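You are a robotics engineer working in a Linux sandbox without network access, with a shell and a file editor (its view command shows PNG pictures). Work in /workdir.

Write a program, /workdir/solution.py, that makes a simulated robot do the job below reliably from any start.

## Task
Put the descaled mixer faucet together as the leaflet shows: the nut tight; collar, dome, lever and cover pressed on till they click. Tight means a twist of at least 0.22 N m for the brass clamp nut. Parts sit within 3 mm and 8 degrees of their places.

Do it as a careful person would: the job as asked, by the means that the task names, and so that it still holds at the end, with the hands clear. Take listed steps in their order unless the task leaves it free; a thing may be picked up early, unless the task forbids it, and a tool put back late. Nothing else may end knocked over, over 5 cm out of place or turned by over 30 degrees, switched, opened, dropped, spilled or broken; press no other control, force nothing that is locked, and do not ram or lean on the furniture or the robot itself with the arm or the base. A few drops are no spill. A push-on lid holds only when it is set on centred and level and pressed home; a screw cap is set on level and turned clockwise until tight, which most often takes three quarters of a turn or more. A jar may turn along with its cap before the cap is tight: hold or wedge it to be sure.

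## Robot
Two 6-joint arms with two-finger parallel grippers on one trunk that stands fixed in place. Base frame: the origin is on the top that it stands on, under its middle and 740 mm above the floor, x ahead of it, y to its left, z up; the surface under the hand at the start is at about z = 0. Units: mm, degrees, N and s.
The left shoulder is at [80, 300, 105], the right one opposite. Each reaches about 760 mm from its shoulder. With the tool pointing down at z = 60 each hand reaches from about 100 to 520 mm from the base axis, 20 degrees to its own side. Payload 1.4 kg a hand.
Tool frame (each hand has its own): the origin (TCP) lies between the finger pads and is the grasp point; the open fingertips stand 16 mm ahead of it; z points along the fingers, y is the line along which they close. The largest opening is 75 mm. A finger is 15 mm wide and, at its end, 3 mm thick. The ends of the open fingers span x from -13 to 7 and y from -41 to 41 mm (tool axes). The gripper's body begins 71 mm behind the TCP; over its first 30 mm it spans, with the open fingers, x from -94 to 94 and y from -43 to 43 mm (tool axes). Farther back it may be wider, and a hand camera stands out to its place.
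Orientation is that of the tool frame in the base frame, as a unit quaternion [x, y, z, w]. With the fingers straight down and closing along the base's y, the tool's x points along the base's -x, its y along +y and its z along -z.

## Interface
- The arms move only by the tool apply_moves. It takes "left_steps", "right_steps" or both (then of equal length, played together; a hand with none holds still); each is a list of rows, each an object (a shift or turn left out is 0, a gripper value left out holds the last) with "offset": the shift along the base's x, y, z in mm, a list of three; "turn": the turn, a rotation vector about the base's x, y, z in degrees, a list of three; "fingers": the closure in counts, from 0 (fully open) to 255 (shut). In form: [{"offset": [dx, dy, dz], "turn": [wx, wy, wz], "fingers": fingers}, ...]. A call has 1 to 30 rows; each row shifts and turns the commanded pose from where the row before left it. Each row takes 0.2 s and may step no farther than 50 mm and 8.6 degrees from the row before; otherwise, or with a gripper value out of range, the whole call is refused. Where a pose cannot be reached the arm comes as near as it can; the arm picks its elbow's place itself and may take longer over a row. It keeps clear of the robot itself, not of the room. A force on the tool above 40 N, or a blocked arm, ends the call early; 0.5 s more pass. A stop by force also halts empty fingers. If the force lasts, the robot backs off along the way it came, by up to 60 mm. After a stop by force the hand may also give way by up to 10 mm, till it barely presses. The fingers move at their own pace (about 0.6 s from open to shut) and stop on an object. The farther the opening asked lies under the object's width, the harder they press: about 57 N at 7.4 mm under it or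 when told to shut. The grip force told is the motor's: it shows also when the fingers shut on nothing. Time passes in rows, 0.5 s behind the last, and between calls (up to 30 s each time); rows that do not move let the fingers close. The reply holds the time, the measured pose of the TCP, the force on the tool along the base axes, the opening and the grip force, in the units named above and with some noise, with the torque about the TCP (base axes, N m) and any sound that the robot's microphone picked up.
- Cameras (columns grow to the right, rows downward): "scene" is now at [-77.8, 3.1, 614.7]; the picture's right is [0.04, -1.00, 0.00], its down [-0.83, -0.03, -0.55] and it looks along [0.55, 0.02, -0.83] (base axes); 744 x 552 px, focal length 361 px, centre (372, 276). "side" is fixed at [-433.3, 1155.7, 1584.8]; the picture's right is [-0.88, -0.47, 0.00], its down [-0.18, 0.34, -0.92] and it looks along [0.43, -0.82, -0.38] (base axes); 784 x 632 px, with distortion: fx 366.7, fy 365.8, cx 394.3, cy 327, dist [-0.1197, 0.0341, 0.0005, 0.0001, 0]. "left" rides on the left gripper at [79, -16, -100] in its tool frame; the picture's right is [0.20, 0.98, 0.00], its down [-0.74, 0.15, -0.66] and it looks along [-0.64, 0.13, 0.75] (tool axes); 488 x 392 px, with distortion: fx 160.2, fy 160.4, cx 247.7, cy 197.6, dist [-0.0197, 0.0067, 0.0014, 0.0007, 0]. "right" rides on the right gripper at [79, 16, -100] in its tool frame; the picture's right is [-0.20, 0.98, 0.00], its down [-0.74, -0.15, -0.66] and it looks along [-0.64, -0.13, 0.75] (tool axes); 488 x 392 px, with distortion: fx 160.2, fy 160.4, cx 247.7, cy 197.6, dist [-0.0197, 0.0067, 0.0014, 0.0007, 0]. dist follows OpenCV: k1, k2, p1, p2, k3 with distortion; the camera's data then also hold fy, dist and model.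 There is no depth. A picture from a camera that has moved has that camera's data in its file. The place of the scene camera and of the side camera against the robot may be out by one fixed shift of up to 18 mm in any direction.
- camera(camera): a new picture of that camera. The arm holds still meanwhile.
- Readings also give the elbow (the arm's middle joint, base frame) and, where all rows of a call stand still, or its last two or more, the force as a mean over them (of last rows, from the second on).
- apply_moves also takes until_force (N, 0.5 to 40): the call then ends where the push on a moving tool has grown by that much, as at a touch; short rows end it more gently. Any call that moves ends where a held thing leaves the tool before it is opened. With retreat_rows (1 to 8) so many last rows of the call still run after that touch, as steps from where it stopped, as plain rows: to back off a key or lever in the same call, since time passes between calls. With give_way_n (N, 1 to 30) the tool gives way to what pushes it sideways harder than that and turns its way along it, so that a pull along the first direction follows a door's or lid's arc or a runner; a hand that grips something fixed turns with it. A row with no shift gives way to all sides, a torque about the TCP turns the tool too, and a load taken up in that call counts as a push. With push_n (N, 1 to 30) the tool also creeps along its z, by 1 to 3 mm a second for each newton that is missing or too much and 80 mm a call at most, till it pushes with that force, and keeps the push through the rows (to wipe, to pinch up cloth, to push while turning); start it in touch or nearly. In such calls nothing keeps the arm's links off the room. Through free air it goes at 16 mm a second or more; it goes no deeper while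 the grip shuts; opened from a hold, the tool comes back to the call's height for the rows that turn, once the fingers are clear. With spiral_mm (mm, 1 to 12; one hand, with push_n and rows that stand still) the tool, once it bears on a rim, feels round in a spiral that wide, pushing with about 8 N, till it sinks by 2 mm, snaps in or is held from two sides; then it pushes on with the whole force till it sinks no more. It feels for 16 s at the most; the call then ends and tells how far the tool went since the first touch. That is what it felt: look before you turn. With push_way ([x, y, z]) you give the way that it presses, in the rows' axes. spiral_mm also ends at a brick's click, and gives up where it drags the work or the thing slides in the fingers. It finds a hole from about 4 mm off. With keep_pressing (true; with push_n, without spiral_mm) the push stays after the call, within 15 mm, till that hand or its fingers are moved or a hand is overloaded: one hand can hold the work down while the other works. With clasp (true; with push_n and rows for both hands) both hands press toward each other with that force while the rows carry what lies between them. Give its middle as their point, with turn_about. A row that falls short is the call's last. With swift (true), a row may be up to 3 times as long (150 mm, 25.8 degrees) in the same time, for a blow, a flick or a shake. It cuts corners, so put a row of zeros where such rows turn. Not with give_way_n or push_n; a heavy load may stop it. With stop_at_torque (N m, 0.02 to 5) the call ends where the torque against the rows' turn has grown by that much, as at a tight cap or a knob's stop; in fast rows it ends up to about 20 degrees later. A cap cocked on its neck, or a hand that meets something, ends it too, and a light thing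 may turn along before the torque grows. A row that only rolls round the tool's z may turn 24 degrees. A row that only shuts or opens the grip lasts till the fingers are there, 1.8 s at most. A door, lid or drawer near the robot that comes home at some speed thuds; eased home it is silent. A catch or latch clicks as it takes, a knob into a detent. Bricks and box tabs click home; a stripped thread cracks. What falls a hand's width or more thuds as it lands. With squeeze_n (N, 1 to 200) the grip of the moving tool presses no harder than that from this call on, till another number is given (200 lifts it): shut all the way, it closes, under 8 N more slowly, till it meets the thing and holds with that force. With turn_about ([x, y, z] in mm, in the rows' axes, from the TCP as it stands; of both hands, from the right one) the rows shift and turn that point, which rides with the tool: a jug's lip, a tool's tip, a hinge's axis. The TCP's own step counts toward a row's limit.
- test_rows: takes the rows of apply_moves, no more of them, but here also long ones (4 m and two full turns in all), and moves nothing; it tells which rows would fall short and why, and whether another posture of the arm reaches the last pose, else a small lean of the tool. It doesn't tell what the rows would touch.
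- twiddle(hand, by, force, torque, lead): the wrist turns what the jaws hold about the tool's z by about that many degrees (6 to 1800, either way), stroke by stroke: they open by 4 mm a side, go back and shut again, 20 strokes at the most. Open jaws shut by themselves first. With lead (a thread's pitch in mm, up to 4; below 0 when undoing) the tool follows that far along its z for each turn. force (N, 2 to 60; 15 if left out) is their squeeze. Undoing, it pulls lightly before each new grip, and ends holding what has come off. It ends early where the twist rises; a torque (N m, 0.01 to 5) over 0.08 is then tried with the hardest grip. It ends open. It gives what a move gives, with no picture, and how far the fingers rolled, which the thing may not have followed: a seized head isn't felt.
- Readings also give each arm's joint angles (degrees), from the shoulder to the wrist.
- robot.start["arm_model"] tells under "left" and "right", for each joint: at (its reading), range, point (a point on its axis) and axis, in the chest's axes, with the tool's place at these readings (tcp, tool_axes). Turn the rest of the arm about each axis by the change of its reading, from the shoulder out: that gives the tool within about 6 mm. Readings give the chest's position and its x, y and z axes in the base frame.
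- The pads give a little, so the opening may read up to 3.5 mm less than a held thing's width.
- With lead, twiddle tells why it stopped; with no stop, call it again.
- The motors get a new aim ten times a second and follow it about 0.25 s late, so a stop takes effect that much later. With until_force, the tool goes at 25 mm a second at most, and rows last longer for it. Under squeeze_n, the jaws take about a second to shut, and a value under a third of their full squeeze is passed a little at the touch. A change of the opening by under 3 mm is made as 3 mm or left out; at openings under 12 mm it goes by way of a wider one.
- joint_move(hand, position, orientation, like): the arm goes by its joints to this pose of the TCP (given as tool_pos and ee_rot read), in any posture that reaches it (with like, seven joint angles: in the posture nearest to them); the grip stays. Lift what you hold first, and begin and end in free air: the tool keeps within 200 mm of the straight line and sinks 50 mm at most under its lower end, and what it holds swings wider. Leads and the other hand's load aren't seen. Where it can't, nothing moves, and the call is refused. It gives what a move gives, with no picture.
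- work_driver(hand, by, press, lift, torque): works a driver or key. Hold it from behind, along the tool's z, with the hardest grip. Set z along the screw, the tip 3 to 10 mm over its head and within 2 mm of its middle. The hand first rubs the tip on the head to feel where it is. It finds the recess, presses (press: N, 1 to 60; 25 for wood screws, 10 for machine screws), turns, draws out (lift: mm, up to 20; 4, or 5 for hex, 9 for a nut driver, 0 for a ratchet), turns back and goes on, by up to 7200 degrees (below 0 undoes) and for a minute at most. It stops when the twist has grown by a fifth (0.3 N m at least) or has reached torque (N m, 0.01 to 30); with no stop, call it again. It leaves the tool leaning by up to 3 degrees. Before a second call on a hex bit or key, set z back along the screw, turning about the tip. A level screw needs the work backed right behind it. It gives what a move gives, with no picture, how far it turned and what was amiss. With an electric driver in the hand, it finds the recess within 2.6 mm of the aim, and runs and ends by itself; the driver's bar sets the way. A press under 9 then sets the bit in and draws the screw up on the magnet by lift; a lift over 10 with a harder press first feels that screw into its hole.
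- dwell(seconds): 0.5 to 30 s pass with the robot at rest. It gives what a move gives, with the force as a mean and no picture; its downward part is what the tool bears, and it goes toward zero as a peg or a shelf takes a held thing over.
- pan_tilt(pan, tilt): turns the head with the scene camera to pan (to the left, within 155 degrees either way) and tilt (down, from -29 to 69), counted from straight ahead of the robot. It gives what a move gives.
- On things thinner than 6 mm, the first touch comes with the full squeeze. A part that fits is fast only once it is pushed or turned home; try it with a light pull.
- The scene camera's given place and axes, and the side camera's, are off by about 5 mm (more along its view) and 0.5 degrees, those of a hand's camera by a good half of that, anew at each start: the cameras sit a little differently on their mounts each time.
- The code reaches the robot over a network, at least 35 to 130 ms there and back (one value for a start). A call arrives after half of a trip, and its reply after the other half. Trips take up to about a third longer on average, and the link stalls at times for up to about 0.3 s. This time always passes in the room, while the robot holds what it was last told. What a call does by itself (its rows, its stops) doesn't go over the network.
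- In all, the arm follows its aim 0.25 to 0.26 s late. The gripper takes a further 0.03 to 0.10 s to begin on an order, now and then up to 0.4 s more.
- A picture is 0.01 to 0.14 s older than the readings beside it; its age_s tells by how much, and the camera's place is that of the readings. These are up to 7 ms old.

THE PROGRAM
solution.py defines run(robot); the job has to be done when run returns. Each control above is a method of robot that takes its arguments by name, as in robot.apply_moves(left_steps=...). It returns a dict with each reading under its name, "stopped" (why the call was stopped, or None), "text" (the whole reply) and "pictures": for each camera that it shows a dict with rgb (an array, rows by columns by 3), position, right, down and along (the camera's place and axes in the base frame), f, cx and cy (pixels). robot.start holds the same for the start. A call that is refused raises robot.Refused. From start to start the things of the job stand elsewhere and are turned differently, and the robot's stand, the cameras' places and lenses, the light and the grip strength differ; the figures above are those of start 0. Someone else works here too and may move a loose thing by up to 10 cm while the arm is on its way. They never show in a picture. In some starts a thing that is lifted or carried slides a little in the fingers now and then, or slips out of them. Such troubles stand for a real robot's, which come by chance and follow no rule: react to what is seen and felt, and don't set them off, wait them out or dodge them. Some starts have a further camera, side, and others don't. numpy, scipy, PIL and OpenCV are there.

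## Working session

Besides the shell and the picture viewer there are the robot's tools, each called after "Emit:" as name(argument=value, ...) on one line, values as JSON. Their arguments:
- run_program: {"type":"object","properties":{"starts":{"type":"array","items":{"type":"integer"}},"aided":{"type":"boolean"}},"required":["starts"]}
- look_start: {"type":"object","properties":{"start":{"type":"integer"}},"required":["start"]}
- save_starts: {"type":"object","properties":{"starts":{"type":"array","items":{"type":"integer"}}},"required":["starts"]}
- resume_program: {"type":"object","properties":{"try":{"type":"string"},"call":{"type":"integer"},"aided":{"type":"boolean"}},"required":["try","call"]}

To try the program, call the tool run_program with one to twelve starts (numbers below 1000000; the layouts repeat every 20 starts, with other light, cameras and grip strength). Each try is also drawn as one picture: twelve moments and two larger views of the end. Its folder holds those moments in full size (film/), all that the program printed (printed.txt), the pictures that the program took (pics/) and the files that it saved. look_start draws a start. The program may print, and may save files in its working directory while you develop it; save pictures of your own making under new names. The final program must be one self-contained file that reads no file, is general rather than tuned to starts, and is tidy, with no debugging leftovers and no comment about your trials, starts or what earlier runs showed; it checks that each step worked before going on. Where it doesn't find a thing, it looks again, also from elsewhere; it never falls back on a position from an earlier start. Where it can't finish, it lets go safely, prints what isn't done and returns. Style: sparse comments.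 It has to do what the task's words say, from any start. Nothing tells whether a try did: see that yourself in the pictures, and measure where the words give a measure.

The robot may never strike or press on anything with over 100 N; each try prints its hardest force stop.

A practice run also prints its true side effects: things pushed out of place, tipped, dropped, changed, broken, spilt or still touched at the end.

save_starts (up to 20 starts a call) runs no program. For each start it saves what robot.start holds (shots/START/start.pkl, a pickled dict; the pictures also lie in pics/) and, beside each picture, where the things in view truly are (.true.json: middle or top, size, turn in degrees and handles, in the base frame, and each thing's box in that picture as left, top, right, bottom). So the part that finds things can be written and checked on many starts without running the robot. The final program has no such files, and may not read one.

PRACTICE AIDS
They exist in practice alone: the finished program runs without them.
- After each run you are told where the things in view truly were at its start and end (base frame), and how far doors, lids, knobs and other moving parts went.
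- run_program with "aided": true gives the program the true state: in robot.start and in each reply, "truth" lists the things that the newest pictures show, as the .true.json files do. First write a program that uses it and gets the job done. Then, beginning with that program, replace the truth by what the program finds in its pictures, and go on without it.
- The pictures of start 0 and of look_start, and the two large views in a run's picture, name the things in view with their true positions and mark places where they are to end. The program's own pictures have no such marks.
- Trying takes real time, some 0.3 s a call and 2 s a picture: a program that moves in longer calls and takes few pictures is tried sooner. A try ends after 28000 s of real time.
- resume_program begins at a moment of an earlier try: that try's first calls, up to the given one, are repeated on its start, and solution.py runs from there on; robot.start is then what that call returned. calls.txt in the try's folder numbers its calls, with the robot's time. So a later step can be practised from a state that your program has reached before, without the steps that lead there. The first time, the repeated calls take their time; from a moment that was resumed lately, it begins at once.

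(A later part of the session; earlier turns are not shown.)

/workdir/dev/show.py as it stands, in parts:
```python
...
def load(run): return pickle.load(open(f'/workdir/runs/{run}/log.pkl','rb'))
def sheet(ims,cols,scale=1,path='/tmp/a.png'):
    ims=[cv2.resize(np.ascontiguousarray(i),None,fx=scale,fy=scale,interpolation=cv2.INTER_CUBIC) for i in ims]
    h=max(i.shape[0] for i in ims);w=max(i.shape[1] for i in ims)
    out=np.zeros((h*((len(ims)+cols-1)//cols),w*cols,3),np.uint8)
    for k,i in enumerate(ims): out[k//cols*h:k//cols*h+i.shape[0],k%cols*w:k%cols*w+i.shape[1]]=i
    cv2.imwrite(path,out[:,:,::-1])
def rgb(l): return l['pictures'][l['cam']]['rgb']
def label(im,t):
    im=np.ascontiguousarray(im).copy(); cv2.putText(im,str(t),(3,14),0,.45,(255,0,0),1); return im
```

```bash
cd /workdir/dev; cat off.py t2.py t3.py show.py ex5.py
```

```text
exec(open('/workdir/dev/motion.py').read()+open('/workdir/dev/core.py').read())
from show import *
np.set_printoptions(precision=2,suppress=True,linewidth=200)
from scipy.optimize import least_squares
def cam_edges(shot,items):
    """items: list of (edge fns, solids, T object->camera)"""
    out=[];keep=[]
    for fns,_,T in items:
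        eye=inverse(T)[:3,3]
        for f in fns:
            E,k=f(eye); E=E.copy(); E[:,:3]=carry(T,E[:,:3]); E[:,3:6]=E[:,3:6]@T[:3,:3].T; E[:,6:9]=E[:,6:9]@T[:3,:3].T
            out.append(E);keep.append(k)
    return np.vstack(out),np.concatenate(keep)
def visible(shot,items):
    E,k=cam_edges(shot,items); uv=shot.pixels(E[:,:3]); k=k&shot.holds(uv)&(E[:,2]>20)
    k[k]=~hidden(E[k,:3],[(s,T) for _,ss,T in items for s in ss])
    k[k]=shot.sample(uv[k][:,None],shot.fm)[:,0]<.1 if k.any() else False
    t=unit(shot.pixels(E[:,:3]+.3*E[:,3:6])-uv); n=t[:,::-1]*[1,-1]
    n*=np.where(((shot.pixels(E[:,:3]+.3*E[:,6:9])-uv)*n).sum(1)<0,-1,1)[:,None]
    return E,k,uv,n
def mkshot(l):
    s=Shot(l['pictures'][l['cam']]); s.l=l
    m=np.zeros(s.rgb.shape[:2],np.float32)
    poly=np.array([[120,280],[193,180],[222,180],[228,260],[292,260],[292,160],[315,160],[400,245],[400,392],[120,392]])
    if l['cam']=='left': poly[:,0]=495-poly[:,0]
    cv2.fillPoly(m,[poly],1); s.fm=m
    return s
def offfit(shots,scene,x0,sig,reaches=(12,8,5,3,2,2),verbose=False):
    """scene(x,i)-> items for shot i"""
    x=np.array(x0,float); sig=np.array(sig,float); xp=x.copy()
    for reach in reaches:
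        M=[]
        for i,s in enumerate(shots):
            E,k,uv,n=visible(s,scene(x,i))
            off,w=s.steps(uv[k],n[k],E[k,9:],reach) if k.any() else (np.zeros((0,3)),)*2
            M.append((k,uv[k],n[k],off,w))
        def res(x,idx=None):
            return [((s.pixels(cam_edges(s,scene(x,i))[0][M[i][0],:3])-M[i][1])*M[i][2]).sum(1) if idx is None or i in idx else None for i,s in enumerate(shots)]
        r0=np.concatenate(res(x)); Jm=np.zeros((len(r0),len(x))); st=np.cumsum([0]+[m[0].sum() for m in M])
        ns=len(x)-6*len(shots)
        for j in range(len(x)):
            if sig[j]==0: continue
            y=x.copy(); y[j]+=.01
            idx=range(len(shots)) if j<ns else [(j-ns)//6]
            r=res(y,idx)
            for i in idx: Jm[st[i]:st[i+1],j]=(r[i]-r0[st[i]:st[i+1]])/.01
        off=np.vstack([m[3] for m in M]); w=np.vstack([m[4] for m in M]); dx=np.zeros(len(x)); Pi=np.diag(1/np.maximum(sig,1e-4)**2)
        for sg in np.geomspace(reach*.7,max(.45,reach*.2),8):
            e=off-(Jm@dx)[:,None]; ww=w*np.exp(-e**2/2/sg**2); ww=ww/(ww.sum(1,keepdims=True)+.15)
            W=ww.sum(1)/max(sg,1)**2; tgt=(ww*off).sum(1)/np.maximum(ww.sum(1),1e-9)
            H=Jm.T@(Jm*W[:,None])+Pi; dx=np.linalg.solve(H,Jm.T@(W*tgt)+Pi@(xp-x))
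        x=x+dx
    q=(w*np.exp(-e**2/2/.6**2)).max(1)
    return x,[q[st[i]:st[i+1]].mean() if st[i+1]>st[i] else 0 for i in range(len(shots))],np.sqrt(np.diag(np.linalg.inv(H)))
def draw(shot,items,sc=3,box=None):
    E,k,uv,n=visible(shot,items)
    im=cv2.resize(shot.rgb,None,fx=sc,fy=sc,interpolation=cv2.INTER_CUBIC)
    for u in (uv[k]+.5)*sc-.5: cv2.circle(im,(int(round(u[0])),int(round(u[1]))),1,(255,0,255),-1)
    if box is not None: im=im[max(0,int(box[1]*sc)):int(box[3]*sc),max(0,int(box[0]*sc)):int(box[2]*sc)]
    return im[::-1,::-1]
def truth(d):
    T={}
    for t in d['log'][0].get('truth',d['start'].get('truth')): T.setdefault(t['name'],[]).append(t)
    return T
def flat(t,z=0,dyaw=0): return frame([t['centre'][0],t['centre'][1],z],yawed(t['yaw']+dyaw))
from off import *
# shape of slab/post and trays from many pictures
names=dict(slab1=55,slab0=35,py=10,pr=21,fr=27,fz=72,ir=18,yw=120,yh=135,yz=11,ow=120,oh=135,oz=11,ro=26.5,ri=21.5,rz=17,slot=4.5,slotz=125)
def items(S,T,C):
    ci=inverse(C); B=ci@flat(T['faucet body'][0]); it=[]
    it.append(([block(oblong(-100,100,-70,70),S['slab0'],S['slab1'],GREY,spacing=7.7,base=False)],[brick(-100,100,-70,70,S['slab0'],S['slab1'])],B))
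    it.append(([wall(S['pr'],76,S['pr'],157,BRASS,n=20),rim(S['pr'],159,BRASS,'far',n=40),rim(S['ir'],159,ANY,'all',-1,n=40),rim(S['fr'],S['fz'],ANY,n=40)],[tube(0,S['pr'],50,125),tube(S['ir'],S['pr'],120,159),tube(0,S['fr'],50,S['fz'])],B@frame([0,S['py'],0])))
    it.append(([block(oblong(-S['yw'],S['yw'],-S['yh'],S['yh'],18),0,S['yz'],YELLOW,spacing=9.7,base=False)],[],ci@flat(T['yellow tray'][0])))
    it.append(([block(oblong(-S['ow'],S['ow'],-S['oh'],S['oh'],18),0,S['oz'],ORANGE,spacing=9.7,base=False)],[],ci@flat(T['orange tray'][0])))
    for n,lk in(('white glide ring',PALE),('black seal ring',DARK)):
        for t in T[n]: it.append(([rim(S['ro'],S['rz'],lk,'far',n=30),rim(S['ro'],12,lk,'near',n=30),rim(S['ri'],S['rz'],lk,'near',-1,n=30),rim(S['ri'],12,lk,'far',-1,n=30)],[tube(S['ri'],S['ro'],12,S['rz'])],ci@flat(t)))
    return it
def coarse(s,its):
    E,k,uv,n=visible(s,its); E=E[k][::2];n=n[k][::2]; best=[]
    im=cv2.GaussianBlur(s.image,(0,0),2); g=np.arange(-8,8.1,1.33)
    for a in g:
        for b in g:
            for c in g[2:-2:2]:
                u=s.pixels(E[:,:3]@rot([a,b,c])); A=s.sample((u-2.5*n)[:,None],im)[:,0];Bc=s.sample((u+2.5*n)[:,None],im)[:,0]
                best.append((np.tanh(((A-Bc)*E[:,9:]).sum(1)/(A.mean(1)+25)/.25).mean(),a,b,c))
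    return max(best)[1:]
if __name__=='__main__':
  import sys
  res={}
  for run in sys.argv[1:]:
    d=load(run);T=truth(d); ims=[]
    for i,l in enumerate(d['log']):
        s=mkshot(l); w=coarse(s,items(names,T,s.read)); C0=s.read@nudge([0,0,0,*w])
        x,q,sd=offfit([s],lambda x,i:items(names,T,C0@nudge(x)),np.zeros(6),[10,10,10,3,3,3])
        s.pose=C0@nudge(x); res[run,i]=s.pose,q[0]
        print(i,l['tag'][:8],l['cam'],np.round(q,2),s.pose[:3,3]-s.read[:3,3],rotvec(s.pose[:3,:3]@s.read[:3,:3].T))
        ims.append(draw(s,items(names,T,s.pose),2,(0,0,488,240)))
    sheet([ims[k] for k in (0,1,2,5,8,9,15,17) if k<len(ims)],2,.8)
  pickle.dump(res,open('poses.pkl','wb'))
from t2 import *
import sys
S=dict(names); S.update(py=20)
free=dict(slab1=5,slab0=5,py=5,pr=1,fr=1,fz=4,ir=1,yw=.5,yh=.5,yz=1,ow=.5,oh=.5,oz=1,ro=.5,ri=1)
shots=[];Ts=[]
for run in ['006_start15','006_start0','006_start10']:
    d=load(run);T=truth(d)
    for i,l in enumerate(d['log']):
        s=mkshot(l); s.T=T; s.id=(run,i); shots.append(s)
for it in range(3):
    for s in shots:
        if it<2:
            w=coarse(s,items(S,s.T,s.read)); C0=s.read@nudge([0,0,0,*w])
        else: C0=s.pose
        x,q,sd=offfit([s],lambda x,i:items(S,s.T,C0@nudge(x)),np.zeros(6),[10,10,10,3,3,3]); s.pose=C0@nudge(x); s.q=q[0]
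    good=[s for s in shots if s.q>.45 and s.id[1] in(0,1,3,7,8,9,10,14,15,16,17)]
    K=list(free)
    def scene(x,i):
        S2=dict(S); S2.update(zip(K,x)); return items(S2,good[i].T,good[i].pose@nudge(x[len(K)+6*i:len(K)+6*i+6]))
    x,q,sd=offfit(good,scene,[S[k] for k in K]+[0]*6*len(good),[free[k] for k in K]+[10,10,10,3,3,3]*len(good),(8,5,3,2))
    S.update(zip(K,x)); print(len(good),np.mean(q),{k:round(float(S[k]),2) for k in K})
    for i,s in enumerate(good): s.pose=s.pose@nudge(x[len(K)+6*i:len(K)+6*i+6])
for s in shots: print(s.id,s.l['cam'],round(s.q,2),s.pose[:3,3]-s.read[:3,3],rotvec(s.pose[:3,:3]@s.read[:3,:3].T))
pickle.dump((S,{s.id:(s.pose,s.q) for s in shots}),open('poses.pkl','wb'))
sheet([draw(shots[k],items(S,shots[k].T,shots[k].pose),2,(0,0,488,240)) for k in (8,9,15,17,26,27)],2,.8)
import pickle,sys,numpy as np,cv2
def load(run): return pickle.load(open(f'/workdir/runs/{run}/log.pkl','rb'))
def sheet(ims,cols,scale=1,path='/tmp/a.png'):
    ims=[cv2.resize(np.ascontiguousarray(i),None,fx=scale,fy=scale,interpolation=cv2.INTER_CUBIC) for i in ims]
    h=max(i.shape[0] for i in ims);w=max(i.shape[1] for i in ims)
    out=np.zeros((h*((len(ims)+cols-1)//cols),w*cols,3),np.uint8)
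    for k,i in enumerate(ims): out[k//cols*h:k//cols*h+i.shape[0],k%cols*w:k%cols*w+i.shape[1]]=i
    cv2.imwrite(path,out[:,:,::-1])
def rgb(l): return l['pictures'][l['cam']]['rgb']
def label(im,t):
    im=np.ascontiguousarray(im).copy(); cv2.putText(im,str(t),(3,14),0,.45,(255,0,0),1); return im
import pickle,time
np.set_printoptions(precision=2,suppress=True,linewidth=200)
def run(robot):
    out=open('out.txt','w')
    a=Arm(robot,'right')
    def rowsto(ps):
        rows=[];p0,R0=a.fk(a.cmd)
        for p,R in ps:
            rows.append({'offset':list(p-p0),'turn':list(rotvec(R@R0.T))});p0,R0=p,R
        return rows
    t=time.time()
    for z in [15,80]:
      for tilt in [10,28]:
        for yaw in [0,40,70,95,-40,-70,-95]:
            ps=[(np.array([60+r,-300,z]),leaning(yaw,tilt)) for r in [260,230,200,180,160,140,120,100]]
            r=robot.test_rows(right_steps=rowsto(ps))
            print(z,tilt,yaw,{k:v for k,v in r.items() if k!='text'} if yaw==0 else '',r['text'],file=out)
    print('t',time.time()-t,file=out)
    a.go([330,-200,170],leaning(20,30))
    a.go([250,-130,100],leaning(40,30))
    a.grip(0)
    a.go([250,-130,40],leaning(40,30))
    tr=[]
    p,R=a.fk(a.cmd)
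    for k in range(26):
        p=p-[0,0,3]
        a.play_rows([a.ik(p,R)],4); tr.append((a.cmd.copy(),a.q.copy(),a.force.copy(),a.reply['right_moment']))
        print(p,a.p,a.q-a.cmd,a.force,a.reply['right_moment'],file=out)
        if a.force[2]>28: break
    for k in range(k):
        p=p+[0,0,3]
        a.play_rows([a.ik(p,R)],4); tr.append((a.cmd.copy(),a.q.copy(),a.force.copy(),a.reply['right_moment']))
        print(p,a.p,a.q-a.cmd,a.force,a.reply['right_moment'],file=out)
    def mv(rows,**kw):
        a.read(robot.apply_moves(right_steps=rows,**kw)); print(rows[0],len(rows),kw,a.p,a.force,a.reply['stopped'],[l for l in a.reply['text'].split('\n') if not l.startswith(('left','right_','chest','head','time'))],file=out)
    mv([{'offset':[0,0,-5]}]*12,until_force=8)
    mv([{}]*3); mv([{'offset':[0,0,10]}]*4+[{}]*3)
    mv([{'offset':[0,0,-5]}]*7+[{}]*3)
    mv([{}]*10,push_n=15,push_way=[0,0,-1])
    mv([{}]*3); mv([{'offset':[0,0,10]}]*6+[{}]*3)
    mv([{'offset':[0,0,40]}]*10+[{}]*3)
    mv([{'offset':[0,0,-40]}]*2+[{}]*3)
    pickle.dump(tr,open('tr.pkl','wb'))
```

View /workdir/start0/pics/000_scene.png

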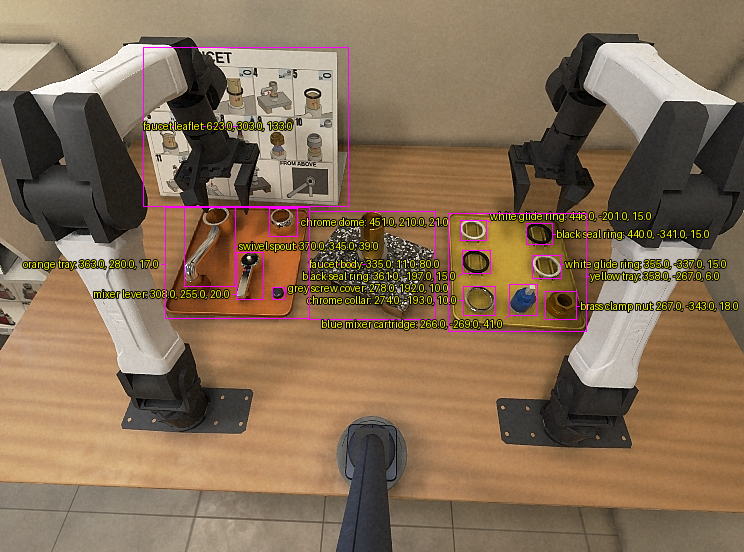

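```bash
cd /workdir/dev; cat ex4.py ex2.py; cat ../shots/0/pics/000_scene.true.json | head -60; ls ../runs/003_start4 ../runs/003_start4/pics ../runs/004_start0; cat > /tmp/v.py <<'E'
import sys; sys.path.insert(0,'/workdir/dev')
from show import *
d=load('004_start0'); L=d['log'] if isinstance(d,dict) else d
sheet([label(rgb(l)[::-1,::-1],str(i)) for i,l in enumerate(L)],6,.65)
print([ (i,l.get('tag')) for i,l in enumerate(L)])
E
python /tmp/v.py
```

```text
import pickle,time
np.set_printoptions(precision=2,suppress=True,linewidth=200)
CAM={'left':np.array([79,-16,-100.]),'right':np.array([79,16,-100.])}
def run(robot):
    t0=time.time()
    T={}
    for t in robot.start['truth']: T.setdefault(t['name'],[]).append(np.array(t['centre']))
    log=[]
    L,Rr=Arm(robot,'left'),Arm(robot,'right')
    def snap(a,tag):
        r=robot.camera(camera=a.side); log.append(dict(tag=tag,cam=a.side,pictures=r['pictures'],truth=r['truth'],q=a.q.copy(),way=a.way.copy(),p=a.p,R=a.R,opening=a.opening))
    def go(a,p,R,tag=None,n=1):
        p=np.array(p,float)
        for k in range(n):
            if a.line(p,R) is None: print('no path',tag); return
            a.go(p,R); print(a.side,tag,p,'err',a.p-p,rotvec(a.R@R.T),'lim',min((a.q-a.range[:,0]).min(),(a.range[:,1]-a.q).min()).round())
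        if tag: snap(a,tag)
    B=T['faucet body'][0]
    for a,s in((Rr,-1),(L,1)):
        go(a,a.p+[-20,0,70],leaning(0,20))
        go(a,[260,s*300,235],leaning(0,22),'survey')
        go(a,[240,s*200,245],leaning(-s*30,25),'survey2')
        go(a,[260,s*300,235],leaning(0,22))
    for a,s,names in((Rr,-1,['white glide ring','chrome collar','brass clamp nut']),(L,1,['chrome dome','mixer lever','grey screw cover'])):
        for n in names:
            c=T[n][0] if n in T else T['mixer lever'][0]+[-30,-63,0]
            yaw=np.degrees(np.arctan2(c[1]-s*300,c[0]-60))
            go(a,[c[0]-10,c[1],100],leaning(yaw,25),n,2)
        go(a,[260,s*300,235],leaning(0,22))
        yaw=np.degrees(np.arctan2(B[1]-s*300,B[0]-60))
        go(a,[B[0],B[1],235],leaning(yaw,32),'post235',2)
        go(a,[B[0],B[1],185],leaning(yaw,30),'post185',3)
        go(a,[B[0],B[1],235],leaning(yaw,32))
        go(a,B*[1,1,0]+yawed(yaw)@[-70,0,200],leaning(yaw,35),'watch')
        go(a,B*[1,1,0]+yawed(yaw+s*30)@[-50,0,210],leaning(yaw+s*30,35),'watch')
        go(a,[260,s*300,235],leaning(0,22))
        print(a.play.T)
    pickle.dump({'start':dict(robot.start),'log':log},open('log.pkl','wb'))
    print('wall',time.time()-t0)
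CAM={'left':np.array([79,-16,-100.]),'right':np.array([79,16,-100.])}
def run(robot):
    b=Bot(robot)
    T={t['name']:np.array(t['centre']) for t in robot.start['truth']}
    A={h:Arm(robot.start,h) for h in CAM}
    B=T['faucet body']
    def view(h,target,dist,elev,yaw,tilt,tag,via=True):
        d=Rz(yaw)@np.array([np.cos(np.radians(elev)),0,-np.sin(np.radians(elev))])
        R=ori(yaw,tilt); p=np.array(target)-dist*d-R@CAM[h]
        q,e,m=A[h].ik(p,R)
        if e>1 or m<1: print('skip',tag,p,q,m); return
        b.go(h,p,R); b.call('dwell',seconds=.5); b.snap(h,tag)
    b.go('right',[380,-290,200],ori(0,45))
    b.go('left',[380,290,200],ori(0,45))
    for n in ['blue mixer cartridge','brass clamp nut','chrome collar']:
        c=T[n]
        view('right',c,110,30,0,55,n)
        view('right',c,130,55,0,25,n)
        view('right',c,110,35,-35,50,n)
    b.go('right',[380,-300,200],ori(0,45))
    view('right',T['black seal ring'],100,35,0,50,'ring')
    view('right',T['white glide ring'],100,35,0,50,'ring')
    b.go('right',[330,-300,230],ori(0,45))
    top=B*[1,1,0]+[0,0,159]
    b.go('right',[300,-200,230],ori(45,45))
    view('right',top-[0,0,30],170,10,45,45,'body')
    view('right',top,150,25,45,45,'body')
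    view('right',top,100,45,45,45,'body')
    view('right',top,100,65,45,35,'body')
    view('right',top,100,45,10,45,'body')
    b.go('right',[300,-100,230],ori(10,45))
    view('right',top-[0,0,30],175,10,10,50,'body')
    b.go('right',[300,-300,230],ori(0,45))
    for n in ['mixer lever','grey screw cover','chrome dome']:
        c=T[n]
        view('left',c,100,35,0,55,n)
        view('left',c,130,60,0,20,n)
        view('left',c,110,30,50,55,n)
    b.go('left',[380,290,200],ori(0,45))
    c=T['swivel spout']
    view('left',c,170,60,0,20,'spout')
    view('left',c,150,30,60,50,'spout')
    view('left',c,150,30,-50,50,'spout')
    view('left',c+[70,0,0],110,40,0,45,'spout')
    b.go('left',[300,200,230],ori(-45,45))
    view('left',top-[0,0,30],170,10,-45,45,'body')
    view('left',top,100,45,-45,45,'body')
    view('left',top,100,65,-45,35,'body')
    b.save()
{"time_s": 0.0, "things": [{"name": "faucet body", "centre": [335.0, 11.0, 80.0], "size": [200.0, 140.0, 159.0], "yaw": -115.0, "tilt": 0, "foot_top_z": [0.0, 159.0], "box": [309, 211, 435, 319]}, {"name": "white glide ring", "centre": [446.0, -201.0, 15.0], "size": [53.0, 53.0, 5.0], "yaw": -92.0, "tilt": 0, "foot_top_z": [12.0, 17.0], "box": [460, 220, 486, 240]}, {"name": "black seal ring", "centre": [440.0, -341.0, 15.0], "size": [53.0, 53.0, 5.0], "yaw": -92.0, "tilt": 0, "foot_top_z": [12.0, 17.0], "box": [526, 223, 552, 244]}, {"name": "swivel spout", "centre": [370.0, 345.0, 39.0], "size": [53.0, 194.0, 71.0], "yaw": -90.0, "tilt": 0, "foot_top_z": [4.0, 75.0], "box": [184, 206, 235, 286]}, {"name": "black seal ring", "centre": [361.0, -197.0, 15.0], "size": [53.0, 53.0, 5.0], "yaw": -92.0, "tilt": 0, "foot_top_z": [12.0, 17.0], "box": [462, 250, 490, 273]}, {"name": "white glide ring", "centre": [355.0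, -337.0, 15.0], "size": [53.0, 53.0, 5.0], "yaw": -92.0, "tilt": 0, "foot_top_z": [12.0, 17.0], "box": [532, 255, 561, 278]}, {"name": "blue mixer cartridge", "centre": [266.0, -269.0, 41.0], "size": [35.0, 38.0, 73.0], "yaw": -2.0, "tilt": 0, "foot_top_z": [4.0, 77.0], "box": [509, 284, 537, 315]}, {"name": "chrome collar", "centre": [274.0, -193.0, 10.0], "size": [55.0, 55.0, 12.0], "yaw": -92.0, "tilt": 0, "foot_top_z": [4.0, 16.0], "box": [463, 286, 495, 315]}, {"name": "brass clamp nut", "centre": [267.0, -343.0, 18.0], "size": [48.0, 48.0, 28.0], "yaw": -92.0, "tilt": 0, "foot_top_z": [4.0, 32.0], "box": [545, 291, 576, 319]}, {"name": "chrome dome", "centre": [451.0, 210.0, 21.0], "size": [55.0, 55.0, 34.0], "yaw": -90.0, "tilt": 0, "foot_top_z": [4.0, 38.0], "box": [269, 208, 297, 236]}, {"name": "mixer lever", "centre": [308.0, 255.0, 20.0], "size": [38.0, 104.0, 32.0], "yaw": -90.0, "tilt": 0, "foot_top_z": [4.0, 36.0], "box": [236, 252, 263, 299]}, {"name": "grey screw cover", "centre": [278.0, 192.0, 10.0], "size": [22.0, 22.0, 11.0], "yaw": -90.0, "tilt": 0, "foot_top_z": [4.0, 15.0], "box": [272, 287, 284, 299]}, {"name": "orange tray", "centre": [363.0, 280.0, 17.0], "size": [240.0, 270.0, 34.0], "yaw": -90.0, "tilt": 0, "foot_top_z": [0.0, 34.0], "box": [165, 207, 309, 318]}, {"name": "yellow tray", "centre": [358.0, -267.0, 6.0], "size": [240.0, 270.0, 12.0], "yaw": -92.0, "tilt": 0, "foot_top_z": [0.0, 12.0], "box": [448, 213, 586, 331]}, {"name": "faucet leaflet", "centre": [623.0, 303.0, 133.0], "size": [420.0, 193.0, 265.0], "yaw": -92.0, "tilt": 0, "foot_top_z": [0.0, 265.0], "box": [143, 47, 348, 206]}]}../runs/003_start4:
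calls.txt
film
film.png
log.pkl
pics
printed.txt
solution.py

../runs/003_start4/pics:
000_left.json
000_left.png
000_right.json
000_right.png
000_scene.json
000_scene.png
000_side.json
000_side.png
002_scene.json
002_scene.png
004_left.json
004_left.png
006_left.json
006_left.png
009_left.json
009_left.png
011_left.json
011_left.png
013_left.json
013_left.png
015_left.json
015_left.png
018_scene.json
018_scene.png

../runs/004_start0:
calls.txt
film
film.png
log.pkl
pics
printed.txt
solution.py
[(0, 'blue mixer cartridge'), (1, 'blue mixer cartridge'), (2, 'blue mixer cartridge'), (3, 'brass clamp nut'), (4, 'brass clamp nut'), (5, 'brass clamp nut'), (6, 'chrome collar'), (7, 'chrome collar'), (8, 'chrome collar'), (9, 'ring'), (10, 'ring'), (11, 'body'), (12, 'body'), (13, 'body'), (14, 'body'), (15, 'body'), (16, 'body'), (17, 'mixer lever'), (18, 'mixer lever'), (19, 'mixer lever'), (20, 'grey screw cover'), (21, 'grey screw cover'), (22, 'grey screw cover'), (23, 'chrome dome'), (24, 'chrome dome'), (25, 'chrome dome'), (26, 'spout'), (27, 'spout'), (28, 'spout'), (29, 'spout'), (30, 'body'), (31, 'body'), (32, 'body')]
```

View /tmp/a.png

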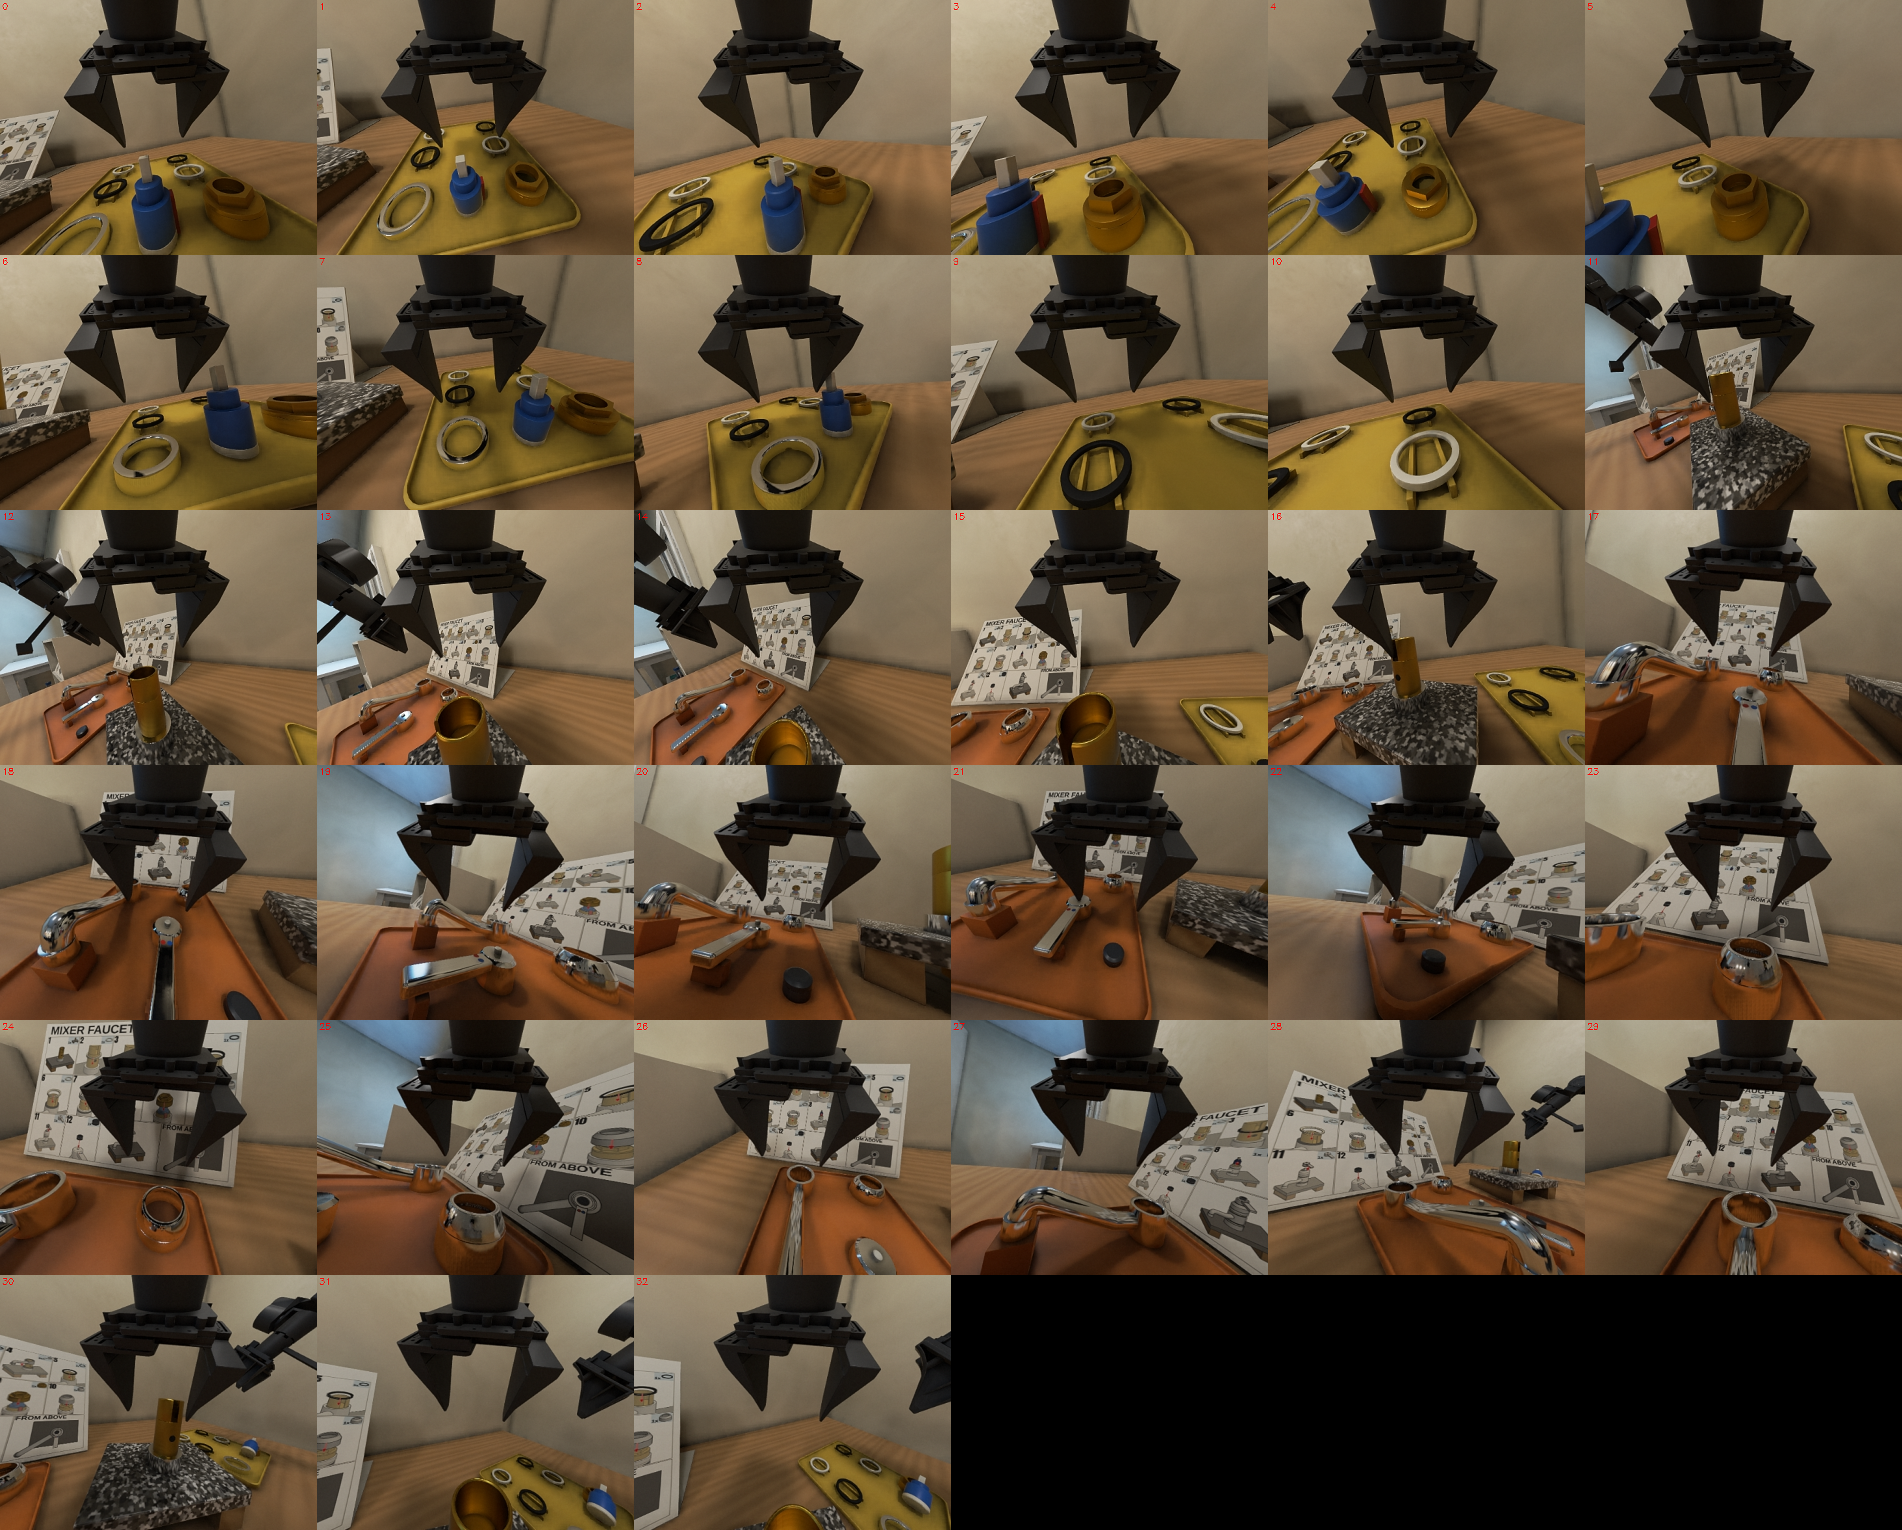

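```bash
cd /workdir/dev; cat > /tmp/v.py <<'E'
import sys; sys.path.insert(0,'/workdir/dev')
from show import *
d=load('004_start0'); L=d['log'] if isinstance(d,dict) else d
def cr(i,x,y,w=160,h=160): return label(rgb(L[i])[::-1,::-1][y:y+h,x:x+w],i)
sheet([cr(0,160,230),cr(3,20,230),cr(3,170,230),cr(4,170,220),cr(8,150,230),cr(15,130,232),cr(16,130,150),cr(19,120,232,200),cr(17,170,232),cr(23,170,232),cr(25,160,232),cr(29,170,232)],4,2.6)
print(L[0].keys())
E
python /tmp/v.py; python - <<'E'
import cv2
ims=[cv2.imread(f'/workdir/runs/003_start4/pics/{n}.png') for n in ('009_left','011_left','013_left','015_left')]
import numpy as np
o=np.vstack([np.hstack([i[::-1,::-1][150:] for i in ims[:2]]),np.hstack([i[::-1,::-1][150:] for i in ims[2:]])])
cv2.imwrite('/tmp/b.png',cv2.resize(o,None,fx=2,fy=2,interpolation=cv2.INTER_CUBIC))
E
```

```text
dict_keys(['stopped', 'text', 'taken', 'truth', 'pictures', 'tag', 'cam'])
```

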